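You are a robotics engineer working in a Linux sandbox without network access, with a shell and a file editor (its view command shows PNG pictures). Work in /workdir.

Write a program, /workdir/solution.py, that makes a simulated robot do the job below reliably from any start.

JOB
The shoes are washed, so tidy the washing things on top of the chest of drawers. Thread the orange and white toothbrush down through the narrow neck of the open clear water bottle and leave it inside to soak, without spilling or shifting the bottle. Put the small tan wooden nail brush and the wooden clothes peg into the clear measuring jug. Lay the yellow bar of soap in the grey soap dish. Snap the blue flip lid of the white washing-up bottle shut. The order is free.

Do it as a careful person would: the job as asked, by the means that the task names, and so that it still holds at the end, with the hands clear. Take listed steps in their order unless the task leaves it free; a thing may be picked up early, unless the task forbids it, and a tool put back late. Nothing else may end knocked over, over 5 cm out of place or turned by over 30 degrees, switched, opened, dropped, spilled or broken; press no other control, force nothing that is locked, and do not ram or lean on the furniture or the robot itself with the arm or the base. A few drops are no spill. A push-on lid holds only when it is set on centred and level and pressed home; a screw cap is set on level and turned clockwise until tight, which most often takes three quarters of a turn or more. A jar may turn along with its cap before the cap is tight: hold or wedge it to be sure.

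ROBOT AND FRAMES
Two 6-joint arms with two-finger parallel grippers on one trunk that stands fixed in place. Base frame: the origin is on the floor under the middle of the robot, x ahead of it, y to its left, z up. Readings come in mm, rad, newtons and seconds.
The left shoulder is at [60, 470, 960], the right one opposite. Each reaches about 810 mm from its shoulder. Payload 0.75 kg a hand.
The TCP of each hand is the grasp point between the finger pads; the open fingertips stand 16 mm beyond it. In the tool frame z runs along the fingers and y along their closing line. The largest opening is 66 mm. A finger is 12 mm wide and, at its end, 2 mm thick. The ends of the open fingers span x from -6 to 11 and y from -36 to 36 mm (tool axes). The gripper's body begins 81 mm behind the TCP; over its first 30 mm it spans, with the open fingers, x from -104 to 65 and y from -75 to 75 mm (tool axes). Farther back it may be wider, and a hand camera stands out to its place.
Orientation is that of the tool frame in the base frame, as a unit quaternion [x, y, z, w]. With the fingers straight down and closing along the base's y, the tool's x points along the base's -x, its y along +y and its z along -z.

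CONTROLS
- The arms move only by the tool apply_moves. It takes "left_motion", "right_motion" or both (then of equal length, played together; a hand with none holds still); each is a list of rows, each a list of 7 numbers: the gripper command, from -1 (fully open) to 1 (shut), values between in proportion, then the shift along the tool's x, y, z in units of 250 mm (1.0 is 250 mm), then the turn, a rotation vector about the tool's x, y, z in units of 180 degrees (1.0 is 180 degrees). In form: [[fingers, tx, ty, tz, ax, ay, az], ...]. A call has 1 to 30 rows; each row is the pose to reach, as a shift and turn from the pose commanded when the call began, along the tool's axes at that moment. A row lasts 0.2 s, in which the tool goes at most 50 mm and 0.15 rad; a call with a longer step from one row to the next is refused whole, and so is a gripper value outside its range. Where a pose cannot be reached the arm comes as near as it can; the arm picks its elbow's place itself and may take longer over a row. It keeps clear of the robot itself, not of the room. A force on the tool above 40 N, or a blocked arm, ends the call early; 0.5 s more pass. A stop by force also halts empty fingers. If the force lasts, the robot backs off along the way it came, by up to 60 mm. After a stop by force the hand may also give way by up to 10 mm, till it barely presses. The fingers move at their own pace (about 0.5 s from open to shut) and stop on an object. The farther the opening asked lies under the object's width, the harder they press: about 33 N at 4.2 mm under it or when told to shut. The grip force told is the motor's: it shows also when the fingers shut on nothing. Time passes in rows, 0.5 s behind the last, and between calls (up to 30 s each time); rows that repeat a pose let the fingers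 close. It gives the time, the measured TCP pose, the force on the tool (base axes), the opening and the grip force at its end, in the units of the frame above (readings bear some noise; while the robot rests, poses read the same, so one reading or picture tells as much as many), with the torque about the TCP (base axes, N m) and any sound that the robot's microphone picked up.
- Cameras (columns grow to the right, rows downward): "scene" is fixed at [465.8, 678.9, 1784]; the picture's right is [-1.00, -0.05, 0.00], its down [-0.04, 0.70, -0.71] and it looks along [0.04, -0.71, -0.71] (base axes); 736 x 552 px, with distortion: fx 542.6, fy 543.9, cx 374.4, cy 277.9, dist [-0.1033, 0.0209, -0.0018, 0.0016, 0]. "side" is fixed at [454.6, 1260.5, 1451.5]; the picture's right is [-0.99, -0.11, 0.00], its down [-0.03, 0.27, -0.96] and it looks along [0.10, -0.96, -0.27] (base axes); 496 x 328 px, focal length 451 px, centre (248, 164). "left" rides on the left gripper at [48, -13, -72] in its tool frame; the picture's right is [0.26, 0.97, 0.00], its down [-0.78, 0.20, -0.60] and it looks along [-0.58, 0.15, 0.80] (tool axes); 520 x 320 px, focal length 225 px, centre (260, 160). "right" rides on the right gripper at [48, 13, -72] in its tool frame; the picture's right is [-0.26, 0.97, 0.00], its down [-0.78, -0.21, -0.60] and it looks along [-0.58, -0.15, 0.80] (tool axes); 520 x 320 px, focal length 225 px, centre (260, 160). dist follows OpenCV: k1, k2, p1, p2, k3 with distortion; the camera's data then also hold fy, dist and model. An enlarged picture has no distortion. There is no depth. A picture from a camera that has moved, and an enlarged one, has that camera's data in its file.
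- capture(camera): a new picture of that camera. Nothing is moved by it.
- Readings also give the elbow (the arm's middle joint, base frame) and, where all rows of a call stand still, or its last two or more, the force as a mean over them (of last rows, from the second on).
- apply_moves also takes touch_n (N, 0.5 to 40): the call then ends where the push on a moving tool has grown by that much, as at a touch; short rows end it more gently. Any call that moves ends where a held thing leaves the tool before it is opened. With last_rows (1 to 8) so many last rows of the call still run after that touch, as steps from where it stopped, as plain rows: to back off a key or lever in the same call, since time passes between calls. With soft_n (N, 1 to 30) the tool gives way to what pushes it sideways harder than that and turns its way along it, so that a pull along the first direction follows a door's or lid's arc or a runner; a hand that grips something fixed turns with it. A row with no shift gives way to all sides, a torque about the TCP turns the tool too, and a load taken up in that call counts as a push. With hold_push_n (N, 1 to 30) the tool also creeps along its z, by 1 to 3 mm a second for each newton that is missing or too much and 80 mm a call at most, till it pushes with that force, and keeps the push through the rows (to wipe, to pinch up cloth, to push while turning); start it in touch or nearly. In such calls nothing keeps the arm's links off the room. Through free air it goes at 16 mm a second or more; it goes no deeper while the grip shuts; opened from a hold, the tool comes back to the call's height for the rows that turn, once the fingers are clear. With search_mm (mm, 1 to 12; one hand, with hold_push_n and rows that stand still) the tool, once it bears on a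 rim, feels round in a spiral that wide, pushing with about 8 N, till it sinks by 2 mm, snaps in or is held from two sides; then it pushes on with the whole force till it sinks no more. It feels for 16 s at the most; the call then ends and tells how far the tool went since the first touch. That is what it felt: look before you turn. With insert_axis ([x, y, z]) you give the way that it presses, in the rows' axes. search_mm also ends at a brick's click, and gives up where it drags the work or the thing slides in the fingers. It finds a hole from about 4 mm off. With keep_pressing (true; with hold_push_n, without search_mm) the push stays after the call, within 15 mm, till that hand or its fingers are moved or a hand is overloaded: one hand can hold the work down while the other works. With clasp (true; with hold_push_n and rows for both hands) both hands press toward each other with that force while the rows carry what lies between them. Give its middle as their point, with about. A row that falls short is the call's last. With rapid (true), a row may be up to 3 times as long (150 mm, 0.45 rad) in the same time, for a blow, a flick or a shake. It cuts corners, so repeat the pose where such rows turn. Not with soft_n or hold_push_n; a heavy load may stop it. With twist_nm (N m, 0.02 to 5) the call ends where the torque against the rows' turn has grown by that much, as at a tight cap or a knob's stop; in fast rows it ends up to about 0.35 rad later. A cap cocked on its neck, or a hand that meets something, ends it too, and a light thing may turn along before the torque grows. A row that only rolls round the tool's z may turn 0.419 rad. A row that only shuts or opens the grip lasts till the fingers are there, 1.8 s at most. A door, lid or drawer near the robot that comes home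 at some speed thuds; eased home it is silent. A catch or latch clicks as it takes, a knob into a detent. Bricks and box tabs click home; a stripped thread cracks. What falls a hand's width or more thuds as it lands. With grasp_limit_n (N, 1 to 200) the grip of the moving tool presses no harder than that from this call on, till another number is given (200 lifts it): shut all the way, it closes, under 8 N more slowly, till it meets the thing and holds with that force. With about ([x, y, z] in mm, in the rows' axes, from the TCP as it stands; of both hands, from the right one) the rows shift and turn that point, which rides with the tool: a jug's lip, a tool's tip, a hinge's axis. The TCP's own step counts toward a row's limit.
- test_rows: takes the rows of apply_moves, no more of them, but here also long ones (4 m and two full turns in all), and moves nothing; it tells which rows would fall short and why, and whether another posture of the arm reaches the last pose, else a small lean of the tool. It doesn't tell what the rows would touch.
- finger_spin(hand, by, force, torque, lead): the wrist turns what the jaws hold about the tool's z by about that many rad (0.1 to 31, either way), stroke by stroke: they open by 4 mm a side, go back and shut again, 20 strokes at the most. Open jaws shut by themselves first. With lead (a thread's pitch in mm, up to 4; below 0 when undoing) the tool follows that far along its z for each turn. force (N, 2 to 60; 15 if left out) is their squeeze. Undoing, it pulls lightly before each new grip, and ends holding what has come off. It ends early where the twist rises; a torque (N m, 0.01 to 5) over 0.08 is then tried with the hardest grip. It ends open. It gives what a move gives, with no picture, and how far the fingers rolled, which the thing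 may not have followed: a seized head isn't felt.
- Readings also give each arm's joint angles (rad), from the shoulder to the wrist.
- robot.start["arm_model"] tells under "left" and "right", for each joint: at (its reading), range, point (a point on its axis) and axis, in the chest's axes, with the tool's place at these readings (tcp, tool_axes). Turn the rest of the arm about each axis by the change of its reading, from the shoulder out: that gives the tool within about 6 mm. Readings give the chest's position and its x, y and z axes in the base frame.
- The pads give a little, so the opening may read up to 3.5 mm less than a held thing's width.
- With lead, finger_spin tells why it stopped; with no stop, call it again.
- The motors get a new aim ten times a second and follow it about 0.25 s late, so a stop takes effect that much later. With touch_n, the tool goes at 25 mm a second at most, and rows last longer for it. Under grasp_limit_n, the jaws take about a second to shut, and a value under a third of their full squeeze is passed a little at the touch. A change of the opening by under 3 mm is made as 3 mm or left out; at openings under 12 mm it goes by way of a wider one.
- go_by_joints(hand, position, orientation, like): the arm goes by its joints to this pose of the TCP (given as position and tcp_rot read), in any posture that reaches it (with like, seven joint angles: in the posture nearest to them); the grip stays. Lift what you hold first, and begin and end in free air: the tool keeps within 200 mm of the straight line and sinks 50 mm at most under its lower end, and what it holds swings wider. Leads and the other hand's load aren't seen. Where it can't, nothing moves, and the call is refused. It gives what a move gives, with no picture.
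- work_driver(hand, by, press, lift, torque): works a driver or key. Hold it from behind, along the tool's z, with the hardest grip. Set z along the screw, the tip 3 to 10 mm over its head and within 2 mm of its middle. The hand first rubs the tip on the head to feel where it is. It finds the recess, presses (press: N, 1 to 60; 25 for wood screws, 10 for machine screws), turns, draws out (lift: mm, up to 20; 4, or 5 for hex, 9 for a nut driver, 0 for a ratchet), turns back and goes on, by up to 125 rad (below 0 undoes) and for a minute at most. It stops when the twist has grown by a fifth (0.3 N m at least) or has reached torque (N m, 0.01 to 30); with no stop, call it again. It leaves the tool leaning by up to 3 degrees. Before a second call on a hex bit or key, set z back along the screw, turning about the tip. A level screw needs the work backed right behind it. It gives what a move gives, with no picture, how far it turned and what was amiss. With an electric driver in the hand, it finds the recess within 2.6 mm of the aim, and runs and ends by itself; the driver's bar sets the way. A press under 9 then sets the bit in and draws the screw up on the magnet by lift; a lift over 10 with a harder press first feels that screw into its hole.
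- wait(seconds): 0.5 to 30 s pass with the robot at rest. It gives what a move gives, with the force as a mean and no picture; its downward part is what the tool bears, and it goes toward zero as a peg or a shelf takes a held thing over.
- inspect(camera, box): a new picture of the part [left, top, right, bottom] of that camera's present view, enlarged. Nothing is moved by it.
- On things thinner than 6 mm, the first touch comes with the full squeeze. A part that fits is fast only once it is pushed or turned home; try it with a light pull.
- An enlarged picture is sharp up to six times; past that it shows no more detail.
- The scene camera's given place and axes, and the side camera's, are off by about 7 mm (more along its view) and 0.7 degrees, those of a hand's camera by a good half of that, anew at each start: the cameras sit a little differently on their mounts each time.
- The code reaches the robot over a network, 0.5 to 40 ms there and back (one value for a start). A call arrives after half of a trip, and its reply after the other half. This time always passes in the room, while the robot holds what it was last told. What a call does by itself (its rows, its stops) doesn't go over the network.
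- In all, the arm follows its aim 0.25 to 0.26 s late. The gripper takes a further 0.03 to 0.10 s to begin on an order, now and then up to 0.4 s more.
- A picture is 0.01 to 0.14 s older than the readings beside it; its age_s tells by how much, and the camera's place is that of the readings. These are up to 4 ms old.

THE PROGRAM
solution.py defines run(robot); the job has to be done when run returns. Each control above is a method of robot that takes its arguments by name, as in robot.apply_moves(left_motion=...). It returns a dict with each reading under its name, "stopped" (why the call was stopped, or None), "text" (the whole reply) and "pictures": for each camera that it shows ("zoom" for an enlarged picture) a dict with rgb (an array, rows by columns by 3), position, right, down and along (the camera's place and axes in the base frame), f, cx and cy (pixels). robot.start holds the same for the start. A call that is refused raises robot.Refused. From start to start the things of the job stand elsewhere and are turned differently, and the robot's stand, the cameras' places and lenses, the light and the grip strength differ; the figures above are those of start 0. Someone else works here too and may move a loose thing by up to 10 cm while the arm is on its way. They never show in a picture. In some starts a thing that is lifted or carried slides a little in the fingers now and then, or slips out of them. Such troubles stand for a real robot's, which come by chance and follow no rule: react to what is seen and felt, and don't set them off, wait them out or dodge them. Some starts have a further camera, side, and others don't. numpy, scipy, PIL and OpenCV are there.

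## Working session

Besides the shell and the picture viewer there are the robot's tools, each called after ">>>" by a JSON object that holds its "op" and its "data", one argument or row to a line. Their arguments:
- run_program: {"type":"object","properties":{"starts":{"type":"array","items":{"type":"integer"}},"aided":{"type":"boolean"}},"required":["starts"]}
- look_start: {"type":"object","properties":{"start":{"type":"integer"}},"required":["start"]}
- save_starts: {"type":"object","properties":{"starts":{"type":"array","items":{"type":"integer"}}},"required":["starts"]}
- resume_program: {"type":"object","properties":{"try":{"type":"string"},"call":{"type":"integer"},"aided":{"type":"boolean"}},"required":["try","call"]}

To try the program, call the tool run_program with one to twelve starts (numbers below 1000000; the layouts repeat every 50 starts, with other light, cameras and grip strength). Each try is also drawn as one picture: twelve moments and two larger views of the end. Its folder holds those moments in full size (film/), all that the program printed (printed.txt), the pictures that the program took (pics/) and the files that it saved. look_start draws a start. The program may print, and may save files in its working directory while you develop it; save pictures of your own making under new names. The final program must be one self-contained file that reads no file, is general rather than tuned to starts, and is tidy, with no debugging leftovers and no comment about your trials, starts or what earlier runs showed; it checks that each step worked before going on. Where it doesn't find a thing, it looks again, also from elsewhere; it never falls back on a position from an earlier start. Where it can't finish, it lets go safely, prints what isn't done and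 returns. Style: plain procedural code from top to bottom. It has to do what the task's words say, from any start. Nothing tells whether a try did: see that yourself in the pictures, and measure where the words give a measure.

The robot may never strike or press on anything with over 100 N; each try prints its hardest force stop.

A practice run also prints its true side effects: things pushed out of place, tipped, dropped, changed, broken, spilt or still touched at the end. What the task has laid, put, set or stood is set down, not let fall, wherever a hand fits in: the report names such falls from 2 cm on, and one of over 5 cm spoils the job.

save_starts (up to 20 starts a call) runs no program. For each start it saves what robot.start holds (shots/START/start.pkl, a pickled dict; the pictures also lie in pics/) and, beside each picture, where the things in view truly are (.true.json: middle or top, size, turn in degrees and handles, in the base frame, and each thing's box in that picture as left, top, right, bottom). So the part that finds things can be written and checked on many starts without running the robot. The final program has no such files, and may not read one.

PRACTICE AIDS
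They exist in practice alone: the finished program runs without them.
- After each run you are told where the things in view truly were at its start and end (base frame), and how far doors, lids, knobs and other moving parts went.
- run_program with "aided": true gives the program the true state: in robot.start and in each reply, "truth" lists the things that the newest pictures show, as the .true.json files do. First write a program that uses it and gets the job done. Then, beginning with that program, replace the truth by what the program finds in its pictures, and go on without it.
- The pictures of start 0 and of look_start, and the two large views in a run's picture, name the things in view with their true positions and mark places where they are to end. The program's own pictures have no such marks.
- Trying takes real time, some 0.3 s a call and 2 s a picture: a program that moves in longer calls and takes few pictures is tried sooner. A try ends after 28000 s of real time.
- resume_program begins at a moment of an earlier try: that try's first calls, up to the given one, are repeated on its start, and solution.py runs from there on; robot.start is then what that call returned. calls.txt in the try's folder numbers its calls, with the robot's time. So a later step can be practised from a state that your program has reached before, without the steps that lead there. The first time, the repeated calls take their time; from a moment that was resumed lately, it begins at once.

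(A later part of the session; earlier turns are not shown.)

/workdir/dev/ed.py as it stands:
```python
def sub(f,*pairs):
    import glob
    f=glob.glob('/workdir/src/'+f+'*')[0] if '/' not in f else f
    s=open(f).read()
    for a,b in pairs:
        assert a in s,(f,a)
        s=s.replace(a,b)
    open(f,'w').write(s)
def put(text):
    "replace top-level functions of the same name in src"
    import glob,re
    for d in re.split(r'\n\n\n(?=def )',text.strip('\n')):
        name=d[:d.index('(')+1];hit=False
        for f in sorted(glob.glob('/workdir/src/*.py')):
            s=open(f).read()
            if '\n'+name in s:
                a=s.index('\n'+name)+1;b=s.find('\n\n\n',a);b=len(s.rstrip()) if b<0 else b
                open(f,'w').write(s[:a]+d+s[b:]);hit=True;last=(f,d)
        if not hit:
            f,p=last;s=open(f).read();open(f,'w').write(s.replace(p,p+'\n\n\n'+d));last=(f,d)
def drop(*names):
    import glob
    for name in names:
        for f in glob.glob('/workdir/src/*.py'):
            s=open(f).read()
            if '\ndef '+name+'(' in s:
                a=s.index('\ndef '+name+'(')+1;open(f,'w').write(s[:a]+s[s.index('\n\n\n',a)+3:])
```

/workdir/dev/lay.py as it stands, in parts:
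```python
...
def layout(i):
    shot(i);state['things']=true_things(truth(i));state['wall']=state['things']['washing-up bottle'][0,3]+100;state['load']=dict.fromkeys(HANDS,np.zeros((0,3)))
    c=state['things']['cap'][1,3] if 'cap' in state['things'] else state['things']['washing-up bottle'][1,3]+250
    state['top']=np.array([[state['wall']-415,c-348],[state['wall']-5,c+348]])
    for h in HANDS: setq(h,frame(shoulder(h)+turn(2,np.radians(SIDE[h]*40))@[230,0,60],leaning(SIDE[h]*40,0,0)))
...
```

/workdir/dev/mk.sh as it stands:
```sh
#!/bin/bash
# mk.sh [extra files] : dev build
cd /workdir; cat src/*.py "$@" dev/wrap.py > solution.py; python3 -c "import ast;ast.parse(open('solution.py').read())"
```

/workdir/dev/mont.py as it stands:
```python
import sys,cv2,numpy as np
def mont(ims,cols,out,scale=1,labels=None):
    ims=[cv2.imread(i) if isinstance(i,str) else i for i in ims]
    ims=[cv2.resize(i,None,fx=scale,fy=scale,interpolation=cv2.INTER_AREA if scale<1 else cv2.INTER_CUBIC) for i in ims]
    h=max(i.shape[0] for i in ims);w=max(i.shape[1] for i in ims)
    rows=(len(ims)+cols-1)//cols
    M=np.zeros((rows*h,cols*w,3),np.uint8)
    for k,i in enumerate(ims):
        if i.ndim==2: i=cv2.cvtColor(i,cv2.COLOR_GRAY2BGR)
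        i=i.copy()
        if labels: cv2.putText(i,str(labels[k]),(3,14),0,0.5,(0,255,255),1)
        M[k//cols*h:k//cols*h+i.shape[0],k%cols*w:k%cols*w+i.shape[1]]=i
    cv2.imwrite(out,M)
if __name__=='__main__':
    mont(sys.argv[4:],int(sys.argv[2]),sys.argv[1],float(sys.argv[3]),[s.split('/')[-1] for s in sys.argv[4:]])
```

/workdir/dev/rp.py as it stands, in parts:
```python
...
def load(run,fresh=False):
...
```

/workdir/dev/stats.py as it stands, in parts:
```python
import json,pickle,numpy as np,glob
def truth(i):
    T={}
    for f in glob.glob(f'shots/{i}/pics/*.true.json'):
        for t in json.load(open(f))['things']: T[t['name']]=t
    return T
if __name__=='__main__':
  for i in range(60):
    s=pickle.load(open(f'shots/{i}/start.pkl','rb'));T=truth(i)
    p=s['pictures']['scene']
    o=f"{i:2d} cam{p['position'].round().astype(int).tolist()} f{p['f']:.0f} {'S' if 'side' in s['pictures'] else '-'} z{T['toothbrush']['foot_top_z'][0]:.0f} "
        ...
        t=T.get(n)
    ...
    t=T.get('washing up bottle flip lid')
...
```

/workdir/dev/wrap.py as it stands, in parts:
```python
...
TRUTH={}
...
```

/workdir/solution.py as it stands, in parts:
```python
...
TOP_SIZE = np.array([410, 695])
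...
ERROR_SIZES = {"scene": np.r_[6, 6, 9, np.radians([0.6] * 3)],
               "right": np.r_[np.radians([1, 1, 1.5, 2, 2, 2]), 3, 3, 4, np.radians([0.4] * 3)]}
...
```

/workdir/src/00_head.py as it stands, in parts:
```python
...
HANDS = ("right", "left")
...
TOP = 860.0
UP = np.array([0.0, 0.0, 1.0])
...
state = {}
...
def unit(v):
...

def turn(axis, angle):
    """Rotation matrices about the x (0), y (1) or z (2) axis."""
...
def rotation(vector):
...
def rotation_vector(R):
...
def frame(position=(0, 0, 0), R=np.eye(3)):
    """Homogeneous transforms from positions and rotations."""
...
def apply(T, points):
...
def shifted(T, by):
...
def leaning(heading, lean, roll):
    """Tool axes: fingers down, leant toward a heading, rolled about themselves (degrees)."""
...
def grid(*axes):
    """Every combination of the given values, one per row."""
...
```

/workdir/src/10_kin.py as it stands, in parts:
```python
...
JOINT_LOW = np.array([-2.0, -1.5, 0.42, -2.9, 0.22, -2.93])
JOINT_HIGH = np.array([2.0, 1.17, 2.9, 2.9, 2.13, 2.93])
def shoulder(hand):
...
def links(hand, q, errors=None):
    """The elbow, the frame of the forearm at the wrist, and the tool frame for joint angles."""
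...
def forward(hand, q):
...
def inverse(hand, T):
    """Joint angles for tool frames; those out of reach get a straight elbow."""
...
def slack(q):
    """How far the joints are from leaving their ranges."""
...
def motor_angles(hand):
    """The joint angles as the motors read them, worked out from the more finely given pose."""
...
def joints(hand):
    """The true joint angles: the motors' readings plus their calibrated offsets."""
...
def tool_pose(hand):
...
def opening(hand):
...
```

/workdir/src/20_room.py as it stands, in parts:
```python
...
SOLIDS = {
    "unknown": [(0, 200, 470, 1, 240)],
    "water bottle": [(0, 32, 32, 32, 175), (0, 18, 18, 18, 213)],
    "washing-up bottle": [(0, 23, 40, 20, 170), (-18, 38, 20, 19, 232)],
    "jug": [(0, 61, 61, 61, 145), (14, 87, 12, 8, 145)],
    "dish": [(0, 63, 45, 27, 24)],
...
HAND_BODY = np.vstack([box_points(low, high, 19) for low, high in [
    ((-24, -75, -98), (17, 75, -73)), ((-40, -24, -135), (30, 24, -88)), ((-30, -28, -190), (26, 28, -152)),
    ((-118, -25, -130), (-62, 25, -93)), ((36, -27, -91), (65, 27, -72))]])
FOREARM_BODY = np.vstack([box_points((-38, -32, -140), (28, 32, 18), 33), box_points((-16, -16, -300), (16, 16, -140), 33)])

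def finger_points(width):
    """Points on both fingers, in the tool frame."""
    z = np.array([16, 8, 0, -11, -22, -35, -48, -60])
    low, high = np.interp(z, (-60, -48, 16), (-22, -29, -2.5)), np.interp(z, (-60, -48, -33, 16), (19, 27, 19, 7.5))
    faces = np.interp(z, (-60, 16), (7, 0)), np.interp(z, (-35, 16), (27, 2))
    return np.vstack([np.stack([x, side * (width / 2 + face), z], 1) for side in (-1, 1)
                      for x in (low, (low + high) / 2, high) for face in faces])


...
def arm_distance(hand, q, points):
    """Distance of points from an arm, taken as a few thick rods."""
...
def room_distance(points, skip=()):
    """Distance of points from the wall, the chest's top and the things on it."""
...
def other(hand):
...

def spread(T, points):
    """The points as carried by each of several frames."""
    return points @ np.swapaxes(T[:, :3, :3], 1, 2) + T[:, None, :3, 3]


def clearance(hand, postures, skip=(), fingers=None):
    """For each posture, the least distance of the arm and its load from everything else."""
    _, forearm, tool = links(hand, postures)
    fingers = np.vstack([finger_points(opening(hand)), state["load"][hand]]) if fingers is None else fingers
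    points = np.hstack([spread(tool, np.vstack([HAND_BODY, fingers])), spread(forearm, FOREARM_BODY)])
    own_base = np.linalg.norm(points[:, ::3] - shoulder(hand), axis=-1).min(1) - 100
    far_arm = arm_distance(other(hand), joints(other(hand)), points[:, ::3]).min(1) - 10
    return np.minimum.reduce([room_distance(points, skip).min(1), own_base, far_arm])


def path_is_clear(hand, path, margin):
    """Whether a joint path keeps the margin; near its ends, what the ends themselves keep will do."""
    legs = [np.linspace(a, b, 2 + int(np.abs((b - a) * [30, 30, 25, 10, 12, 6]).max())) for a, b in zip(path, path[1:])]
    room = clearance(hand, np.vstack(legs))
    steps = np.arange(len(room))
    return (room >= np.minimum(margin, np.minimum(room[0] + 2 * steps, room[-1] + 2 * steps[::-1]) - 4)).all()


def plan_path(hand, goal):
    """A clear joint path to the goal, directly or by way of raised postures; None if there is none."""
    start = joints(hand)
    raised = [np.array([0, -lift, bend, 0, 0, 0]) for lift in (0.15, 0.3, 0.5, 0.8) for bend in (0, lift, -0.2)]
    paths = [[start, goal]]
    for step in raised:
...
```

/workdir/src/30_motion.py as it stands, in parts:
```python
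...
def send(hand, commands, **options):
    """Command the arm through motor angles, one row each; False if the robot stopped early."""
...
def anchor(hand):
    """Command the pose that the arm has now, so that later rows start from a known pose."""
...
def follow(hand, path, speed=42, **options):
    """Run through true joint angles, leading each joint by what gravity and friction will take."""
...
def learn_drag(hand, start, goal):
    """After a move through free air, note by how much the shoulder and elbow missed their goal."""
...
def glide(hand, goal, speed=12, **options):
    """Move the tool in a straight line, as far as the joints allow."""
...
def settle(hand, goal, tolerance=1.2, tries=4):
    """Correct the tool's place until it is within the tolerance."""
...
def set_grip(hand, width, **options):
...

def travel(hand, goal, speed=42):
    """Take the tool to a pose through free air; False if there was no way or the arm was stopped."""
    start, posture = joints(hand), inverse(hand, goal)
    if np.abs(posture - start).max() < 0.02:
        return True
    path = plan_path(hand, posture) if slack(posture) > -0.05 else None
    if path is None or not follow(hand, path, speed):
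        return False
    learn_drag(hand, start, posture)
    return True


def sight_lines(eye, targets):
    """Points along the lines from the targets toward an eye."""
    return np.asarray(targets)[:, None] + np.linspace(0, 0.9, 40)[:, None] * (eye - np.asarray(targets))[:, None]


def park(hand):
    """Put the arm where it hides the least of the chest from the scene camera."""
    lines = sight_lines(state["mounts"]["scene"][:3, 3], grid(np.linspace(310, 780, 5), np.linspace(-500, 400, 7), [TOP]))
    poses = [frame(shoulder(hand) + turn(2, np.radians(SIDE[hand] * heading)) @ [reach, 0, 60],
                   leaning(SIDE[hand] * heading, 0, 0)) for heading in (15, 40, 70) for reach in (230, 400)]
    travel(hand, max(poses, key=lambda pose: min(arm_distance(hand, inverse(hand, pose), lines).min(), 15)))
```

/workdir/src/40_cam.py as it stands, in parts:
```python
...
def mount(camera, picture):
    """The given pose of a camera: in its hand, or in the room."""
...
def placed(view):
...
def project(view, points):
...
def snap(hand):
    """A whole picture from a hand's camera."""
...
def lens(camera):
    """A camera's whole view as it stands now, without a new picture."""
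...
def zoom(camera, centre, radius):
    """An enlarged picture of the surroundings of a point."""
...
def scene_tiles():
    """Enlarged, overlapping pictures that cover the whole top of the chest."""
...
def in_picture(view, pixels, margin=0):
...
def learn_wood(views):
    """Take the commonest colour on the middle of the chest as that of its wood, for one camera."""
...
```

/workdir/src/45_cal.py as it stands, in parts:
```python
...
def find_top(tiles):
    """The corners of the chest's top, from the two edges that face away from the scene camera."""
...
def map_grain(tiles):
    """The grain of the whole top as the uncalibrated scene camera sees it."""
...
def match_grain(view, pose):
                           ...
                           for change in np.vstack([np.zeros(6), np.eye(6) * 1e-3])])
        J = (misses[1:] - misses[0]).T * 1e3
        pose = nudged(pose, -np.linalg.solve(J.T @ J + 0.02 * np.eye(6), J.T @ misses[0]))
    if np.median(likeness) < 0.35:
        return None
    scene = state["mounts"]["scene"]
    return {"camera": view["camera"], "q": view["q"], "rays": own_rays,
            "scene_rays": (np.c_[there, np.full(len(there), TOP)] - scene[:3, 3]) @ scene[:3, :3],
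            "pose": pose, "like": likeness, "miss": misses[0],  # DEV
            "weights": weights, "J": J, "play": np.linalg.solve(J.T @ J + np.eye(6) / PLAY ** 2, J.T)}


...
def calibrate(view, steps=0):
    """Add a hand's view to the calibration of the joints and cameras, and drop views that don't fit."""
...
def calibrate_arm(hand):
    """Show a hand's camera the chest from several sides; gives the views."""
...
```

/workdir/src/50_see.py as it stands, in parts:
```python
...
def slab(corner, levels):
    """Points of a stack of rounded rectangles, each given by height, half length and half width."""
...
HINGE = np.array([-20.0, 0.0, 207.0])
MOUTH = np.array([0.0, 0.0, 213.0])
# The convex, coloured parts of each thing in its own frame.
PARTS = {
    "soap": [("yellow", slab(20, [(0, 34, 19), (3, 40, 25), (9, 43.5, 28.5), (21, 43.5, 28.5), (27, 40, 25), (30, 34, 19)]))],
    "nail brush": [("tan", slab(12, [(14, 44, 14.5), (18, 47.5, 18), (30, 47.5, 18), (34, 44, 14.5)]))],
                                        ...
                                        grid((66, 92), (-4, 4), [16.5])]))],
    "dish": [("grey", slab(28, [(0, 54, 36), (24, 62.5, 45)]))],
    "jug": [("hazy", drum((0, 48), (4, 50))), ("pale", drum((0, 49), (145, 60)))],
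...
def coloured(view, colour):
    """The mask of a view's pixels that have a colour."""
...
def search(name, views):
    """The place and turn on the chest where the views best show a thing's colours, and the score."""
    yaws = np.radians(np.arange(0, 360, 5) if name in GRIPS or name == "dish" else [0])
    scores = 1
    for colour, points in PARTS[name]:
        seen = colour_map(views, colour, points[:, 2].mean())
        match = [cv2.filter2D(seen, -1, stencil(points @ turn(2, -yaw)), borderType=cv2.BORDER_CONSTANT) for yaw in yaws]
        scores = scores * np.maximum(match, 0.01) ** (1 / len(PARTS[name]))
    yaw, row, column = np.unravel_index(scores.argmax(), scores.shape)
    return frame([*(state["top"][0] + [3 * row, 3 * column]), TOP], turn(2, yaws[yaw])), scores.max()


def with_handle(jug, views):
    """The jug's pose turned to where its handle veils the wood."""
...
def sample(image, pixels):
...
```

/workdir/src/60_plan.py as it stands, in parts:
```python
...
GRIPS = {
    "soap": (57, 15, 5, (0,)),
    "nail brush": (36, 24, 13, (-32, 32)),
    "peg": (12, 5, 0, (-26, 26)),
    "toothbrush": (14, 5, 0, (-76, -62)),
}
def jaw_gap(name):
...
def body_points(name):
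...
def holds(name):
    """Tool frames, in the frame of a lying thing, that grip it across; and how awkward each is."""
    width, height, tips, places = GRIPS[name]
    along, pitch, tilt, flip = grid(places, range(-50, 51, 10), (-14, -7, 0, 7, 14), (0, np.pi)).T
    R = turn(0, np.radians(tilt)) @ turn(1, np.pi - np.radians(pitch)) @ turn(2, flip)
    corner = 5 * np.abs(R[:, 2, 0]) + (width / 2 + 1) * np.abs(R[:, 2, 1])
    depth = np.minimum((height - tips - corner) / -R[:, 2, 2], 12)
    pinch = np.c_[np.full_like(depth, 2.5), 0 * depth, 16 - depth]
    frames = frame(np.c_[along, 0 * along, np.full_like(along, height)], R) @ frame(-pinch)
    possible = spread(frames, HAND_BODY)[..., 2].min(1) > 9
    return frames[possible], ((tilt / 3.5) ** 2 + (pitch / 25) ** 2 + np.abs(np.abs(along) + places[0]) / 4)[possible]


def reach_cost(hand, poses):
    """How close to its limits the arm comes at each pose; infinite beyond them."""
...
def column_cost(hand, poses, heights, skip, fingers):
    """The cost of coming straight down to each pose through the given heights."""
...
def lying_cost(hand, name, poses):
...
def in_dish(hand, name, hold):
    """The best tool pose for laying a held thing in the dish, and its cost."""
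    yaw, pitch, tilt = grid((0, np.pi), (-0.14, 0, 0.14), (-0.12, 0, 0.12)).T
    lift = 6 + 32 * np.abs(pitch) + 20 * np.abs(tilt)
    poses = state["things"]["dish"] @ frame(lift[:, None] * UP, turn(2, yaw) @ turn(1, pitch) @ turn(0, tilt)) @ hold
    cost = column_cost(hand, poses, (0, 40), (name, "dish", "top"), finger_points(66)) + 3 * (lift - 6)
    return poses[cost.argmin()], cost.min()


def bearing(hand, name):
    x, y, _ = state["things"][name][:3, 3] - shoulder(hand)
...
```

```bash
cd /workdir && grep -h '#' runs/009*/log.txt | cut -c1-260 | head -20; python3 - <<'E'
import sys;sys.path.insert(0,'/workdir/dev')
from rp import *
V=load('009_start19');print([(v['camera'],v['rgb'].shape[:2],int(v['K'][0,0])) for v in V if v['camera']=='scene'][:14])
print(state['log'][5][2].keys())
E
python3 dev/stats.py | cut -c1-36 | paste - - - -
```

```text
[('scene', (550, 736), 1580), ('scene', (550, 736), 1535), ('scene', (550, 736), 1634), ('scene', (550, 736), 1578), ('scene', (550, 736), 2962), ('scene', (550, 736), 2962), ('scene', (550, 736), 2962), ('scene', (550, 736), 2962), ('scene', (550, 736), 2962), ('scene', (550, 736), 2962), ('scene', (550, 736), 2962), ('scene', (550, 736), 2962), ('scene', (550, 736), 2962), ('scene', (550, 736), 2962)]
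dict_keys(['stopped', '3.08 times; it has an f, cx and cy of its own', 'truth'])
 0 cam[466, 679, 1784] f543 S z860 t	 1 cam[-208, -501, 1599] f613 S z860	 2 cam[-85, -537, 1672] f613 S z860 	 3 cam[404, -679, 1737] f608 S z860 
 4 cam[-208, -525, 1558] f590 S z860	 5 cam[245, 657, 1744] f564 S z860 t	 6 cam[283, 553, 1883] f572 S z860 t	 7 cam[580, -580, 1840] f625 S z860 
 8 cam[-252, -470, 1591] f584 S z860	 9 cam[397, 586, 1831] f524 S z860 t	10 cam[119, 573, 1773] f435 S z860 t	11 cam[-86, -555, 1648] f600 S z860 
12 cam[436, 852, 2065] f678 S z860 t	13 cam[405, 610, 1814] f487 S z860 t	14 cam[-35, 549, 1697] f494 S z860 t	15 cam[94, -606, 1728] f578 S z860 t
16 cam[56, -424, 1849] f675 S z860 t	17 cam[370, 538, 1872] f527 S z860 t	18 cam[112, -474, 1845] f604 S z860 	19 cam[-141, 496, 1670] f499 S z860 
20 cam[-21, 538, 1730] f574 S z860 t	21 cam[426, -677, 1782] f583 S z860 	22 cam[291, 655, 1786] f586 S z860 t	23 cam[24, -399, 1850] f570 S z860 t
24 cam[410, 768, 1695] f608 S z860 t	25 cam[521, -656, 1764] f567 S z860 	26 cam[616, -824, 1555] f610 S z860 	27 cam[-143, 485, 1685] f510 S z860 
28 cam[-64, -316, 1877] f657 S z860 	29 cam[396, 637, 1795] f474 S z860 t	30 cam[-159, -323, 1821] f523 S z860	31 cam[409, -540, 1880] f486 S z860 
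32 cam[176, 664, 1748] f597 S z860 t	33 cam[421, 949, 1976] f660 S z860 t	34 cam[-34, -420, 1818] f634 S z860 	35 cam[-129, -378, 1770] f576 S z860
36 cam[419, -712, 1707] f537 S z860 	37 cam[-110, -516, 1660] f621 S z860	38 cam[194, 480, 1877] f486 S z860 t	39 cam[412, 832, 2138] f678 S z860 t
40 cam[407, -737, 1683] f506 S z860 	41 cam[-124, -395, 1752] f578 S z860	42 cam[-156, -403, 1689] f538 S z860	43 cam[255, -622, 1869] f558 S z860 
44 cam[426, -700, 1728] f563 S z860 	45 cam[-259, -350, 1751] f549 S z860	46 cam[442, 832, 2089] f678 S z860 t	47 cam[604, -1090, 1728] f678 S z860
48 cam[465, -678, 1745] f561 S z860 	49 cam[549, 725, 1693] f531 S z860 t	50 cam[636, 796, 1625] f582 S z860 t	51 cam[-27, -328, 1865] f646 S z860 
52 cam[253, -557, 1836] f554 S z860 	53 cam[544, -678, 1721] f632 S z860 	54 cam[466, -693, 1730] f584 S z860 	55 cam[23, 575, 1714] f480 S z860 tb
56 cam[-110, -331, 1827] f653 S z860	57 cam[314, 579, 1839] f511 S z860 t	58 cam[336, 541, 1869] f489 S z860 t	59 cam[492, 568, 1840] f536 S z860 tgrep: runs/009*/log.txt: No such file or directory
```

```bash
cd /workdir && cat > /tmp/e.py <<'E'
import sys;sys.path.insert(0,'/workdir/dev')
from ed import *
sub('45',('''            "pose": pose, "like": likeness, "miss": misses[0],  # DEV\n''',''))
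sub('50',('''    "soap": [("yellow", slab(20, [(0, 34, 19), (3, 40, 25), (9, 43.5, 28.5), (21, 43.5, 28.5), (27, 40, 25), (30, 34, 19)]))],''',
'''    "soap": [("yellow", slab(22, [(15.5 + side * z, length, width) for side in (-1, 1) for z, length, width in [
        (4.3, 43.4, 27.8), (8.6, 42.5, 26), (12.3, 39.7, 21), (14.8, 35.4, 13), (15.6, 30.6, 4)]]))],'''),
('slab(28, [(0, 54, 36), (24, 62.5, 45)])','slab(25, [(22, 61.7, 44.3), (23.5, 61.7, 44.3)])'),
('''    yaw, row, column = np.unravel_index(scores.argmax(), scores.shape)
    return frame([*(state["top"][0] + [3 * row, 3 * column]), TOP], turn(2, yaws[yaw])), scores.max()
''','''    places = grid(range(0, TOP_SIZE[0], 3), range(0, TOP_SIZE[1], 3), [0]) + [*state["top"][0], TOP]
    free = room_distance(places + 5 * UP, (name, "top", "dish")) > 0
    yaw, place = divmod((scores.reshape(len(yaws), -1) * free).argmax(), len(places))
    return frame(places[place], turn(2, yaws[yaw])), scores[yaw].flat[place]
'''))
put('''
def arm_points(hand, postures, fingers=None):
    """For each posture, points on the forearm, the hand, the fingers and their load."""
    _, forearm, tool = links(hand, postures)
    fingers = np.vstack([finger_points(opening(hand)), state["load"][hand]]) if fingers is None else fingers
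    return np.hstack([spread(tool, np.vstack([HAND_BODY, fingers])), spread(forearm, FOREARM_BODY)])
'''.replace('def arm_points','def spread(T, points):\n    """The points as carried by each of several frames."""\n    return points @ np.swapaxes(T[:, :3, :3], 1, 2) + T[:, None, :3, 3]\n\n\ndef arm_points')+'''

def clearance(hand, postures, skip=(), fingers=None):
    """For each posture, the least distance of the arm and its load from the room and its own shoulder."""
    points = arm_points(hand, postures, fingers)
    own_base = np.linalg.norm(points[:, ::3] - shoulder(hand), axis=-1).min(1) - 100
    return np.minimum(room_distance(points, skip).min(1), own_base)


def arm_gap(hand, postures, other_posture):
    """For each posture, the least distance of the arm and its load from the other arm."""
    return arm_distance(other(hand), other_posture, arm_points(hand, postures)[:, ::3]).min(1)


def path_is_clear(hand, path, margin):
    """Whether a joint path keeps the margin; near its ends, what the ends themselves keep will do."""
    legs = np.vstack([np.linspace(a, b, 2 + int(np.abs((b - a) * [30, 30, 25, 10, 12, 6]).max()))
                      for a, b in zip(path, path[1:])])
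    room, gap = clearance(hand, legs), arm_gap(hand, legs, joints(other(hand)))
    steps = np.arange(len(room))
    needed = np.minimum(margin, np.minimum(room[0] + 2 * steps, room[-1] + 2 * steps[::-1]) - 4)
    return (room >= needed).all() and gap.min() >= min(margin + 10, gap[0] - 4)
''')
E
python3 /tmp/e.py; sed -n 70,112p src/20_room.py
```

```text
    return HANDS[hand == HANDS[0]]


def spread(T, points):
    """The points as carried by each of several frames."""
    return points @ np.swapaxes(T[:, :3, :3], 1, 2) + T[:, None, :3, 3]


def arm_points(hand, postures, fingers=None):
    """For each posture, points on the forearm, the hand, the fingers and their load."""
    _, forearm, tool = links(hand, postures)
    fingers = np.vstack([finger_points(opening(hand)), state["load"][hand]]) if fingers is None else fingers
    return np.hstack([spread(tool, np.vstack([HAND_BODY, fingers])), spread(forearm, FOREARM_BODY)])


def clearance(hand, postures, skip=(), fingers=None):
    """For each posture, the least distance of the arm and its load from the room and its own shoulder."""
    points = arm_points(hand, postures, fingers)
    own_base = np.linalg.norm(points[:, ::3] - shoulder(hand), axis=-1).min(1) - 100
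    return np.minimum(room_distance(points, skip).min(1), own_base)


def arm_gap(hand, postures, other_posture):
    """For each posture, the least distance of the arm and its load from the other arm."""
    return arm_distance(other(hand), other_posture, arm_points(hand, postures)[:, ::3]).min(1)


def path_is_clear(hand, path, margin):
    """Whether a joint path keeps the margin; near its ends, what the ends themselves keep will do."""
    legs = np.vstack([np.linspace(a, b, 2 + int(np.abs((b - a) * [30, 30, 25, 10, 12, 6]).max()))
                      for a, b in zip(path, path[1:])])
    room, gap = clearance(hand, legs), arm_gap(hand, legs, joints(other(hand)))
    steps = np.arange(len(room))
    needed = np.minimum(margin, np.minimum(room[0] + 2 * steps, room[-1] + 2 * steps[::-1]) - 4)
    return (room >= needed).all() and gap.min() >= min(margin + 10, gap[0] - 4)


def plan_path(hand, goal):
    """A clear joint path to the goal, directly or by way of raised postures; None if there is none."""
    start = joints(hand)
    raised = [np.array([0, -lift, bend, 0, 0, 0]) for lift in (0.15, 0.3, 0.5, 0.8) for bend in (0, lift, -0.2)]
    paths = [[start, goal]]
    for step in raised:
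```

```bash
cd /workdir && cat > /tmp/e.py <<'E'
import sys;sys.path.insert(0,'/workdir/dev')
from ed import *
drop('path_is_clear')
put('''
def arm_gap(hand, postures, other_posture):
    """For each posture, the least distance of the arm and its load from the other arm."""
    return arm_distance(other(hand), other_posture, arm_points(hand, postures)[:, ::3]).min(1)


def inside_top(points):
    """How far points are within the edges of the chest's top."""
    return np.minimum(points[..., :2] - state["top"][0], state["top"][1] - points[..., :2]).min(-1)


def path_cost(hand, path):
    """The cost of a joint path: for its length, for close passes, and for a load that overhangs the floor."""
    legs = np.vstack([np.linspace(a, b, 2 + int(np.abs((b - a) * [30, 30, 25, 10, 12, 6]).max()))
                      for a, b in zip(path, path[1:])])
    room, gap = clearance(hand, legs), arm_gap(hand, legs, joints(other(hand)))
    steps = np.arange(len(legs))
    closer_than_ends = room < np.minimum(room[0] + 2 * steps, room[-1] + 2 * steps[::-1]) - 4
    margin = room[closer_than_ends].min(initial=40)
    if margin < 18 or room[-1] < 0 or gap.min() < min(30, gap[0] - 4):
        return np.inf
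    overhang = 0
    if len(state["load"][hand]):
        inside = inside_top(spread(forward(hand, legs), state["load"][hand]).mean(1))
        overhang = min(inside[0], inside[-1]) - inside.min()
    return len(legs) + 2 * (40 - margin) + overhang / 2


def plan_path(hand, goal):
    """The best clear joint path to the goal, directly or by way of raised postures; None if there is none."""
    start = joints(hand)
    paths = [[start, goal]]
    for lift, shares in itertools.product((0.15, 0.3, 0.5, 0.8), ([0.5], [0.2, 0.8], [0, 1], [0], [1])):
        stops = start + np.array(shares)[:, None] * (goal - start)
        choices = [stops + [0, -lift, bend, 0, 0, 0] for bend in (0, lift, -0.2)]
        choices.append(inverse(hand, shifted(forward(hand, stops), 400 * lift * UP)))
        paths += [[start, *np.clip(vias, JOINT_LOW, JOINT_HIGH), goal] for vias in choices]
    best, least = None, np.inf
    for path in paths:
        if np.abs(np.diff(path, axis=0) * [30, 30, 25, 10, 12, 6]).max(1).sum() + 2 < least:
            cost = path_cost(hand, path)
            if cost < least:
                best, least = np.array(path[1:]), cost
    return best
''')
sub('20',('np.abs((b - a) * [30, 30, 25, 10, 12, 6])','np.abs((b - a) * STEPS_PER_RAD)'),('axis=0) * [30, 30, 25, 10, 12, 6])','axis=0) * STEPS_PER_RAD)'),
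('''

def finger_points''','''STEPS_PER_RAD = np.array([30, 30, 25, 10, 12, 6])


def finger_points'''))
put('''
def travel(hand, goal, speed=42):
    """Take the tool to a pose through free air; False if there was no way or the arm was stopped."""
    start, posture = joints(hand), inverse(hand, goal)
    if np.abs(posture - start).max() < 0.02:
        return True
    path = plan_path(hand, posture) if slack(posture) > -0.05 else None
    if path is None or not follow(hand, path, speed):
        return False
    learn_drag(hand, start, posture)
    return True


def approach(hand, goal, speed=42):
    """Travel, first taking the other arm out of the way if need be."""
    if travel(hand, goal, speed):
        return True
    park(other(hand))
    return travel(hand, goal, speed)


def rise(hand, height, speed=20):
    glide(hand, shifted(tool_pose(hand), height * UP), speed)
''')
sub('60',('''"toothbrush": (14, 5, 0, (-76, -62)),''','''"toothbrush": (14, 5, 0, (-76, -62, -35, -8)),'''),
('''"nail brush": (36, 24, 13, (-32, 32)),''','''"nail brush": (36, 24, 13, (-32, 0, 32)),'''),
(''' + np.abs(np.abs(along) + places[0]) / 4)[possible]''',''')[possible]'''),
('''    lift = 6 + 32 * np.abs(pitch) + 20 * np.abs(tilt)
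    poses = state["things"]["dish"] @ frame(lift[:, None] * UP,''','''    lift = 32 * np.abs(pitch) + 12 * np.abs(tilt)
    poses = state["things"]["dish"] @ frame((DISH_FLOOR + lift[:, None]) * UP,'''),('3 * (lift - 6)','3 * lift'),
('''    return poses[cost.argmin()], cost.min()


def best_hold''','''    grip_to_tip = 95 - hold[0, 3]
    return poses[cost.argmin()], cost.min() + (175 - grip_to_tip) / 4 if grip_to_tip > 145 else np.inf


def on_chest(hand, name, hold):
    """The best tool pose for laying a held thing on one of the free spots, and its cost."""
    spots, onward = state["spots"]
    cost = onward + lying_cost(hand, name, spots @ hold)
    return spots[cost.argmin()] @ hold, cost.min()


def choose_spots(name, ending):
    """Note free spots on the chest for a thing, each with the cost of delivering it from there."""
    x, y, yaw = grid(range(45, 400, 35), range(45, 680, 35), np.radians(range(0, 360, 15))).T
    spots = frame(np.c_[x, y, 0 * x] + [*state["top"][0], TOP], turn(2, yaw))
    points = spread(spots, body_points(name))
    room = np.minimum(inside_top(points), room_distance(points, (name, "top"))).min(1)
    spots, room = spots[room > 20], room[room > 20]
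    frames, awkward = holds(name)
    onward = np.full(len(spots), 200.0)
    for hand in HANDS:
        costs = [cost + ending(hand, name, hold)[1] if cost < 4 else np.inf for hold, cost in zip(frames, awkward)]
        for index in np.argsort(costs)[:3]:
            if np.isfinite(costs[index]):
                onward = np.minimum(onward, costs[index] + lying_cost(hand, name, spots @ frames[index]))
    onward += np.maximum(50 - room, 0) / 10
    best = np.argsort(onward)[:300]
    state["spots"] = spots[best], onward[best] - onward.min()
    return onward.min()


def best_hold'''))
sub('50',('''MOUTH = np.array([0.0, 0.0, 213.0])
''','''MOUTH = np.array([0.0, 0.0, 213.0])
DISH_FLOOR = 8.5
'''))
E
python3 /tmp/e.py
cat > src/70_look.py <<'E'
# ---------------------------------------------------------------- looking again

def watch(hand, targets, postures, eye=None):
    """Take a free hand to where it sees the targets, across another eye's view, clear of the other arm's postures."""
    centre = targets.mean(0)
    eye = state["mounts"]["scene"][:3, 3] if eye is None else eye
    heading, lean, roll, distance = grid(range(-150, 151, 15), (25, 38, 50, 62), range(0, 360, 45), (250, 320, 410, 520)).T
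    aim = leaning(heading, lean, roll)
    eyes = centre - aim[:, :, 2] * distance[:, None]
    poses = frame(eyes, aim @ turn(0, -0.3)) @ np.linalg.inv(state["mounts"][hand])
    q = inverse(hand, poses)
    cost = distance / 50 + reach_cost(hand, poses) / 2 + np.abs(q - joints(hand)).max(1) / 2
    cost += 6 * (unit(aim[:, :2, 2]) @ unit((centre - eye)[:2])) ** 2
    tried = np.argsort(cost)[:min(400, np.isfinite(cost).sum())]
    room = np.min([clearance(hand, q[tried])] + [arm_gap(hand, q[tried], posture) - 15 for posture in postures], axis=0)
    tried = tried[room > 35]
    for index in tried:
        lines = sight_lines(eyes[index], targets)[:, 5:]
        hidden = np.minimum(room_distance(lines), arm_distance(other(hand), joints(other(hand)), lines)).min(1) < 3
        cost[index] += 30 * hidden.mean()
    state["grip"][hand] = 66
    if not any(travel(hand, poses[index]) for index in tried[np.argsort(cost[tried])[:6]]):
        park(hand)


def look(centre, radius):
    """Enlarged pictures of a place from each camera that faces it."""
    return [zoom(camera, centre, radius) for camera in ERROR_SIZES if in_picture(lens(camera), project(lens(camera), centre))]


def locate(name, views):
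    """Find a thing in the views and note its pose; False if they don't show it."""
    pose, score = search(name, views)
    turns = name in GRIPS or name == "dish"
    pose, support = fit(PARTS[name], views, pose, (20, 20, 0, 0, 0, 0.3 * turns))
    D('locate', name, pose[:2, 3], '%.0f' % np.degrees(np.arctan2(pose[1, 0], pose[0, 0])), 'score %.2f support %.2f' % (score, support), len(views))  # DEV
    if score < 0.25 or support < 0.5:
        return False
    before = state["things"].get(name, pose)
    if name == "jug":
        pose = with_handle(pose, views)
    elif name != "toothbrush" and pose[:3, 0] @ before[:3, 0] < 0:
        pose = pose @ frame(R=turn(2, np.pi))
    state["things"][name] = pose
    return True


def find(name):
    """Look for a thing all over the chest: with the scene camera, then with each hand's from several sides."""
    for hand in HANDS:
        park(hand)
    views = scene_tiles()
    for hand, share in (("right", 0.3), ("left", 0.7), ("right", 0.6), ("left", 0.4)):
        middle = np.r_[state["top"][0] + [0.4, share] * TOP_SIZE, TOP]
        watch(hand, middle + grid((-80, 80), (-120, 120), [100]), [joints(other(hand))], views[-1]["pose"][:3, 3])
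        views.append(snap(hand))
        park(hand)
        if hand == "left" and locate(name, views):
            return True
    return False


def displacement(name, before, after):
    """The farthest that any point of a thing lies from where it was."""
    return np.linalg.norm(apply(after, body_points(name)) - apply(before, body_points(name)), axis=1).max()


def measure_hold(hand, name, hold, views):
    """How the thing sits in the fingers now, in case it slid or swung; None if it isn't seen there."""
    pinch = apply(hold, (2.5, 0, 11)) * [1, 0, 1]
    parts = [(colour, points - pinch) for colour, points in PARTS[name]]
    slide, sink, swing = grid(range(-20, 21, 4), (-4, 0, 4), np.radians(range(-45, 46, 2))).T
    poses = tool_pose(hand) @ np.linalg.inv(hold) @ frame(pinch + np.c_[slide, 0 * slide, sink], turn(1, swing))
    score = -0.002 * (np.abs(slide) + np.abs(sink)) - 0.1 * np.abs(swing)
    for view, (colour, points) in itertools.product(views, parts):
        inner = 0.85 * points[::1 + len(points) // 50] + 0.15 * points.mean(0)
        score = score + sample(coloured(view, colour), project(view, spread(poses, inner))).mean(1) / (1 + 2 * (colour == "white"))
    pose, support = fit(parts, views, poses[score.argmax()], (6, 1, 4, 0.15, 0.1, 0.03), (7, 4, 2.5))
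    new = np.linalg.inv(pose @ frame(-pinch)) @ tool_pose(hand)
    D('hold', name, apply(new, (2.5, 0, 11)) - pinch, np.degrees(rotation_vector(hold[:3, :3] @ new[:3, :3].T)), 'support %.2f' % support, len(views), 'w', opening(hand))  # DEV
    return new if support > 0.25 else None


E
cat > src/80_steps.py <<'E'
# ---------------------------------------------------------------- taking and putting

def holding(hand):
    return opening(hand) > 3


def column(hand, pose, heights):
    return [inverse(hand, shifted(pose, height * UP)) for height in heights]


def pick_up(hand, name, hold):
    """Take a lying thing; gives the hold as it came out, or None."""
    planned = state["things"][name]
    state["grip"][hand] = jaw_gap(name)
    if not approach(hand, shifted(planned @ hold, 45 * UP)):
        return None
    watch(other(hand), apply(planned, body_points(name)[::5]), column(hand, planned @ hold, (0, 60)))
    calibrate(snap(hand))
    if not locate(name, look(planned[:3, 3], SOLIDS[name][0][1] + 90)):
        find(name)
        return None
    if displacement(name, planned, state["things"][name]) > 10:
        print("The", name, "is no longer where it was.")
        return None
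    grasp = state["things"][name] @ hold
    for height in (SOLIDS[name][0][4] + 3, 0):
        glide(hand, shifted(grasp, height * UP), 9)
        settle(hand, shifted(grasp, height * UP))
    D('grasp miss', tool_pose(hand)[:3, 3] - grasp[:3, 3])  # DEV
    if np.linalg.norm(tool_pose(hand)[:3, 3] - grasp[:3, 3]) < 5:
        set_grip(hand, 0)
    D('width', opening(hand))  # DEV
    if abs(opening(hand) - GRIPS[name][0] + 2) > 5:
        set_grip(hand, jaw_gap(name))
        rise(hand, 50)
        return None
    hold = np.linalg.inv(state["things"].pop(name)) @ tool_pose(hand)
    state["load"][hand] = apply(np.linalg.inv(hold), body_points(name))
    rise(hand, 50)
    return hold


def let_go(hand, name, height):
    set_grip(hand, min(opening(hand) + 12, 66))
    state["load"][hand] = np.zeros((0, 3))
    rise(hand, height)


def bring_over(hand, name, hold, ending, target, height):
    """Carry a thing to above where it goes, looking at both; gives the hold and the tool's goal, or None."""
    for _ in range(4):
        goal, cost = ending(hand, name, hold)
        D('bring', name, 'cost %.0f' % cost, goal[:3, 3])  # DEV
        if np.isinf(cost) or not approach(hand, shifted(goal, height * UP), 30) or not holding(hand):
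            return None
        load = apply(tool_pose(hand), state["load"][hand])
        points = np.vstack([load[::5], load[::10] - height * UP / 2])
        watch(other(hand), points, column(hand, goal, (0, height / 2, height)))
        before = hold, state["things"][target]
        hold = measure_hold(hand, name, hold, look(load.mean(0), SOLIDS[name][0][1] + 30))
        if hold is None:
            hold = before[0]
        state["load"][hand] = apply(np.linalg.inv(hold), body_points(name))
        if not in_place(target) and not find(target):
            return None
        if max(displacement(name, np.linalg.inv(before[0]), np.linalg.inv(hold)),
               np.linalg.norm((before[1] - state["things"][target])[:3, 3])) < 7:
            return hold, goal
    return None


def in_place(name):
    pose = state["things"][name]
    height = SOLIDS[name][-1][4]
    views = look(pose[:3, 3] + height / 2 * UP, 90 + height / 5)
    new, support = fit(PARTS[name], views, pose, (5, 5, 0, 0, 0, 0))
    D('in place', name, (new - pose)[:2, 3], 'support %.2f' % support, len(views))  # DEV
    return support > 0.3 and np.linalg.norm((new - pose)[:3, 3]) < 7


def lay_down(hand, name, hold):
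    """Lay a held thing on a free spot of the chest."""
    goal, cost = on_chest(hand, name, hold)
    if np.isfinite(cost) and approach(hand, shifted(goal, 45 * UP), 30):
        park(other(hand))
        glide(hand, goal, 9)
        settle(hand, goal, 2)
        state["things"][name] = goal @ np.linalg.inv(hold)
    let_go(hand, name, 50)


def put_in_dish(hand, name, hold):
    brought = bring_over(hand, name, hold, in_dish, "dish", 40)
    if brought:
        goal = in_dish(hand, name, brought[0])[0]
        goal = goal if np.abs(goal - brought[1])[:3, :3].max() < 0.4 else brought[1]
        for height in (22, -1):
            glide(hand, shifted(goal, height * UP), 8)
            settle(hand, shifted(goal, height * UP), 2, 2)
        state["things"][name] = goal @ np.linalg.inv(brought[0])
        let_go(hand, name, 50)
    return bool(brought)


def put_in_jug(hand, name, hold):
    brought = bring_over(hand, name, hold, in_jug, "jug", 110)
    if brought:
        for height in (70, 30, 0):
            glide(hand, shifted(brought[1], height * UP))
        D('jug miss', (tool_pose(hand) - brought[1])[:3, 3], 'low', apply(tool_pose(hand), state["load"][hand])[:, 2].min() - TOP); look(state["things"]["jug"][:3, 3] + 80 * UP, 110)  # DEV
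        let_go(hand, name, 110)
    return bool(brought)


BRUSH_TIP = np.array([92.0, 0.0, 8.5])


def thread_into_bottle(hand, name, hold):
    brought = bring_over(hand, name, hold, in_bottle, "water bottle", 180)
    if not brought:
        return False
    hold, goal = brought
    bottle = state["things"]["water bottle"]
    mouth = apply(bottle, MOUTH)
    targets = mouth + grid((-12, 12), (-12, 12), (0, 45, 120))
    postures = column(hand, goal, (0, 90, 180))
    views = look(mouth + 75 * UP, 105)
    watch(other(hand), targets, postures, lens(other(hand))["pose"][:3, 3])
    views += look(mouth + 75 * UP, 105)
    for height in (12, 4, -3, -10, -20):
        bottle = fit(PARTS["water bottle"][:1], views, bottle, (5, 5, 2, 0, 0, 0), (5, 3, 2))[0]
        mouth = apply(bottle, MOUTH)
        hold = measure_hold(hand, name, hold, views)
        brush = tool_pose(hand) @ np.linalg.inv(hold)
        D('tip', apply(brush, BRUSH_TIP) - mouth, 'axis', np.degrees(brush[:2, 0]), 'bristles', brush[:2, 2], 'mouth', mouth, TR('toothbrush'), TR('water bottle'))  # DEV
        R = rotation(np.cross(brush[:3, 0], -UP)) @ brush[:3, :3]
        goal = frame(mouth + height * UP, R) @ frame(-BRUSH_TIP) @ hold
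        for _ in range(4 if height > 0 else 1):
            glide(hand, goal, 5)
            miss = apply(tool_pose(hand) @ np.linalg.inv(hold), BRUSH_TIP) - mouth - height * UP
            D('   miss', miss)  # DEV
            if np.linalg.norm(miss[:2]) < 0.7:
                break
        views = look(mouth + 65 * UP, 95)
        if miss[2] > 4:
            rise(hand, 40)
            return False
    goal[2, 3] = TOP + 230
    glide(hand, goal, 10)
    let_go(hand, name, 40)
    return True


# ---------------------------------------------------------------- the flip lid

FINGERTIP = np.array([2.5, 0.0, 16.0])
# The way of the shut fingertips round the hinge: under the open lid, over the top, and onto the shut lid.
LID_SWEEP = HINGE + [(-62, 0, 4), (-36, 0, 2), (-31, 0, 16), (-18, 0, 29), (0, 0, 34), (15, 0, 31), (24, 0, 22), (25, 0, 12)]


def plan_sweep(hand):
    """The tool poses of the sweep that best suit the arm, and their cost."""
    heading, lean, roll = grid(range(-30, 46, 8), range(30, 61, 5), (0, 90, 180, 270)).T
    tips = apply(state["things"]["washing-up bottle"], LID_SWEEP)
    poses = frame(tips[:, None], leaning(heading, lean, roll)) @ frame(-FINGERTIP)
    cost = (heading / 15) ** 2 + ((lean - 48) / 6) ** 2 + np.interp(roll, (0, 90, 180, 270), (2, 4, 0, 4))
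    cost += np.max([column_cost(hand, level, (0,), ("washing-up bottle",), finger_points(0)) for level in poses], axis=0)
    cost[np.abs(np.diff(inverse(hand, poses), axis=0)).max((0, 2)) > 0.6] = np.inf
    D('sweep', heading[cost.argmin()], lean[cost.argmin()], roll[cost.argmin()], cost.min())  # DEV
    return poses[:, cost.argmin()], cost.min()


def shut_lid():
    hand = "right"
    poses, cost = plan_sweep(hand)
    state["grip"][hand] = 0
    if np.isinf(cost) or not approach(hand, shifted(poses[0], (-25, 0, 10))):
        return False
    cap = apply(state["things"]["washing-up bottle"], (0, 0, 210))
    watch(other(hand), cap + grid((-25, 25), (-25, 25), (0, 20)), inverse(hand, poses))
    for pose in poses:
        glide(hand, pose, 8)
    settle(hand, poses[-1])
    look(cap, 50)
    c0 = forward(hand, state["command"][hand])
    for depth in range(4, 33, 4):
        send(hand, [inverse(hand, shifted(c0, -depth * UP))] * 2)
        D(depth, apply(tool_pose(hand), FINGERTIP) - cap, (motor_angles(hand) - state["command"][hand]) * 1000, state["reading"][hand + "_wrist_force"], state["reading"].get("heard"))
        look(cap, 50); D(TRUTH.get('washing up bottle flip lid', {}).get('now'))
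        if "click" in state["reading"]["text"]:
            break
    send(hand, [inverse(hand, c0)] * 2)
    rise(hand, 45)
    look(cap, 50)
    return True


E
cat > src/90_run.py <<'E'
# ---------------------------------------------------------------- the job

JOBS = {
    "soap": (in_dish, put_in_dish),
    "peg": (in_jug, put_in_jug),
    "nail brush": (in_jug, put_in_jug),
    "toothbrush": (in_bottle, thread_into_bottle),
}


def begin(robot):
    state.clear()
    state.update(robot=robot, reading=robot.start, wall=735.0, things={"unknown": frame((600, -50, TOP))},
                 errors={camera: 0 * sizes for camera, sizes in ERROR_SIZES.items()},
                 wood={}, grain={}, matches=[], command={}, grip=dict.fromkeys(HANDS, 66),
                 drag={hand: np.zeros((2, 6)) for hand in HANDS}, load=dict.fromkeys(HANDS, np.zeros((0, 3))))
    state["mounts"] = {camera: mount(camera, robot.start["pictures"][camera]) for camera in ERROR_SIZES}
    for hand in HANDS:
        anchor(hand)


def survey():
    """Calibrate the arms and cameras, and find the chest and everything on it."""
    for hand in HANDS:
        park(hand)
    tiles = scene_tiles()
    learn_wood(tiles)
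    map_grain(tiles)
    views = [placed(view) for view in tiles + calibrate_arm("right") + calibrate_arm("left")]
    state.update(top=find_top(tiles), things={})
    state["wall"] = state["top"][1, 0] + 5
    for name in PARTS:
        locate(name, views)


def put_away(name):
    """Take a thing to where it belongs; False if that has to be tried again."""
    ending, deliver = JOBS[name]
    if name not in state["things"] and not find(name):
        return False
    cost, hand, hold = best_hold(name, ending)
    D(name, 'direct', cost, hand)  # DEV
    if cost > 30:
        onward = choose_spots(name, ending) + 15
        moving = best_hold(name, on_chest)
        D(name, 'regrasp', onward, moving[:2])  # DEV
        if moving[0] + onward < cost:
            (cost, hand, hold), deliver = moving, lay_down
    hold = pick_up(hand, name, hold) if hand else None
    if hold is None:
        return False
    done = holding(hand) and deliver(hand, name, hold)
    if len(state["load"][hand]):
        if holding(hand):
            choose_spots(name, ending)
            lay_down(hand, name, hold)
        else:
            print("The", name, "slipped out of the fingers.")
            let_go(hand, name, 20)
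    return done


def run(robot):
    begin(robot)
    survey()
    shut_lid()
    left = [name for name in JOBS if not any(put_away(name) for _ in range(5))]
    for hand in HANDS:
        state["grip"][hand] = 66
        park(hand)
    scene_tiles()  # DEV
    print("Not done: " + ", ".join(left) if left else "All done.")
E
cat >> dev/wrap.py <<'E'
def TR(n):
    t=TRUTH.get(n);return t and (t['centre'],t['yaw'],t['tilt'])
E
cat >> dev/rp.py <<'E'
D=print
def TR(n): return ''
E
cat > /tmp/a.py <<'E'
import sys;sys.path.insert(0,'/workdir/dev')
from lay import *
for i in (0,1,6,15,21,35,37,40,41,42,44):
    layout(i);state['top']=np.array([[state['wall']-415,-410],[state['wall']-5,290]]);plan_sweep('right')
    for n in('toothbrush','nail brush'):
        e=JOBS[n][0];t=time.time();c,h,G=best_hold(n,e)
        if c>30:
            t1=time.time();o=choose_spots(n,e);t2=time.time();m=best_hold(n,on_chest);print(i,n,'%.0f'%c,h,'onward %.0f move %.0f'%(o,m[0]),m[1],'%.0f %.0f %.0fs'%(t1-t,t2-t1,time.time()-t2),flush=True)
E
python3 /tmp/a.py
```

```text
Traceback (most recent call last):
  File "/tmp/a.py", line 4, in <module>
    layout(i);state['top']=np.array([[state['wall']-415,-410],[state['wall']-5,290]]);plan_sweep('right')
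                                                                                      ~~~~~~~~~~^^^^^^^^^
  File "/workdir/src/80_steps.py", line 167, in plan_sweep
    cost += np.max([column_cost(hand, level, (0,), ("washing-up bottle",), finger_points(0)) for level in poses], axis=0)
                    ~~~~~~~~~~~^^^^^^^^^^^^^^^^^^^^^^^^^^^^^^^^^^^^^^^^^^^^^^^^^^^^^^^^^^^^^
  File "/workdir/src/60_plan.py", line 51, in column_cost
    cost[np.abs(np.diff(inverse(hand, columns), axis=0)).max((0, 2)) > 1.2] = np.inf
         ~~~~~~~~~~~~~~~~~~~~~~~~~~~~~~~~~~~~~~~~~~~~~~~~~~~^^^^^^^^
ValueError: zero-size array to reduction operation maximum which has no identity
```

```bash
cd /workdir && sed -i 's/axis=0)).max((0, 2)) > 1.2/axis=0)).max((0, 2), initial=0) > 1.2/' src/60_plan.py && python3 /tmp/a.py
```

```text
sweep 2.0 50.0 180.0 0.1288888888888889
0 toothbrush inf None onward 2 move 24 left 0 1 0s
0 nail brush inf None onward 29 move 1 right 3 4 0s
sweep 2.0 50.0 180.0 0.1288888888888889
1 toothbrush inf None onward 1 move 15 left 0 1 0s
sweep -6.0 50.0 180.0 0.27111111111111114
6 toothbrush inf None onward 0 move 18 left 0 1 0s
6 nail brush 34 left onward 30 move 0 right 7 4 0s
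sweep 2.0 50.0 180.0 0.1288888888888889
15 toothbrush inf None onward 0 move 4 left 0 1 2s
15 nail brush 44 left onward 45 move 0 left 9 4 0s
sweep 2.0 50.0 180.0 0.1288888888888889
21 toothbrush inf None onward 1 move 50 left 0 1 0s
21 nail brush 47 left onward 47 move 0 left 8 5 0s
sweep 2.0 50.0 180.0 0.1288888888888889
35 toothbrush 38 right onward 2 move 11 left 0 1 0s
sweep 2.0 50.0 180.0 0.1288888888888889
37 toothbrush inf None onward -0 move 6 right 0 1 0s
37 nail brush 35 left onward 35 move 0 left 15 4 0s
sweep 2.0 50.0 180.0 0.1288888888888889
40 toothbrush inf None onward 2 move 5 left 0 1 1s
40 nail brush 44 left onward 45 move 0 left 11 4 0s
sweep 2.0 50.0 180.0 0.1288888888888889
41 toothbrush 39 right onward -0 move 7 left 0 1 2s
41 nail brush 45 left onward 45 move 0 left 17 5 0s
sweep -6.0 50.0 180.0 0.27111111111111114
42 nail brush 53 left onward 53 move 0 left 7 4 0s
sweep 2.0 50.0 180.0 0.1288888888888889
44 toothbrush inf None onward 1 move 1 left 0 1 0s
44 nail brush 41 left onward 41 move 0 left 13 4 0s
```

```bash
cd /workdir && dev/mk.sh && wc -l solution.py
```

```text
1475 solution.py
```

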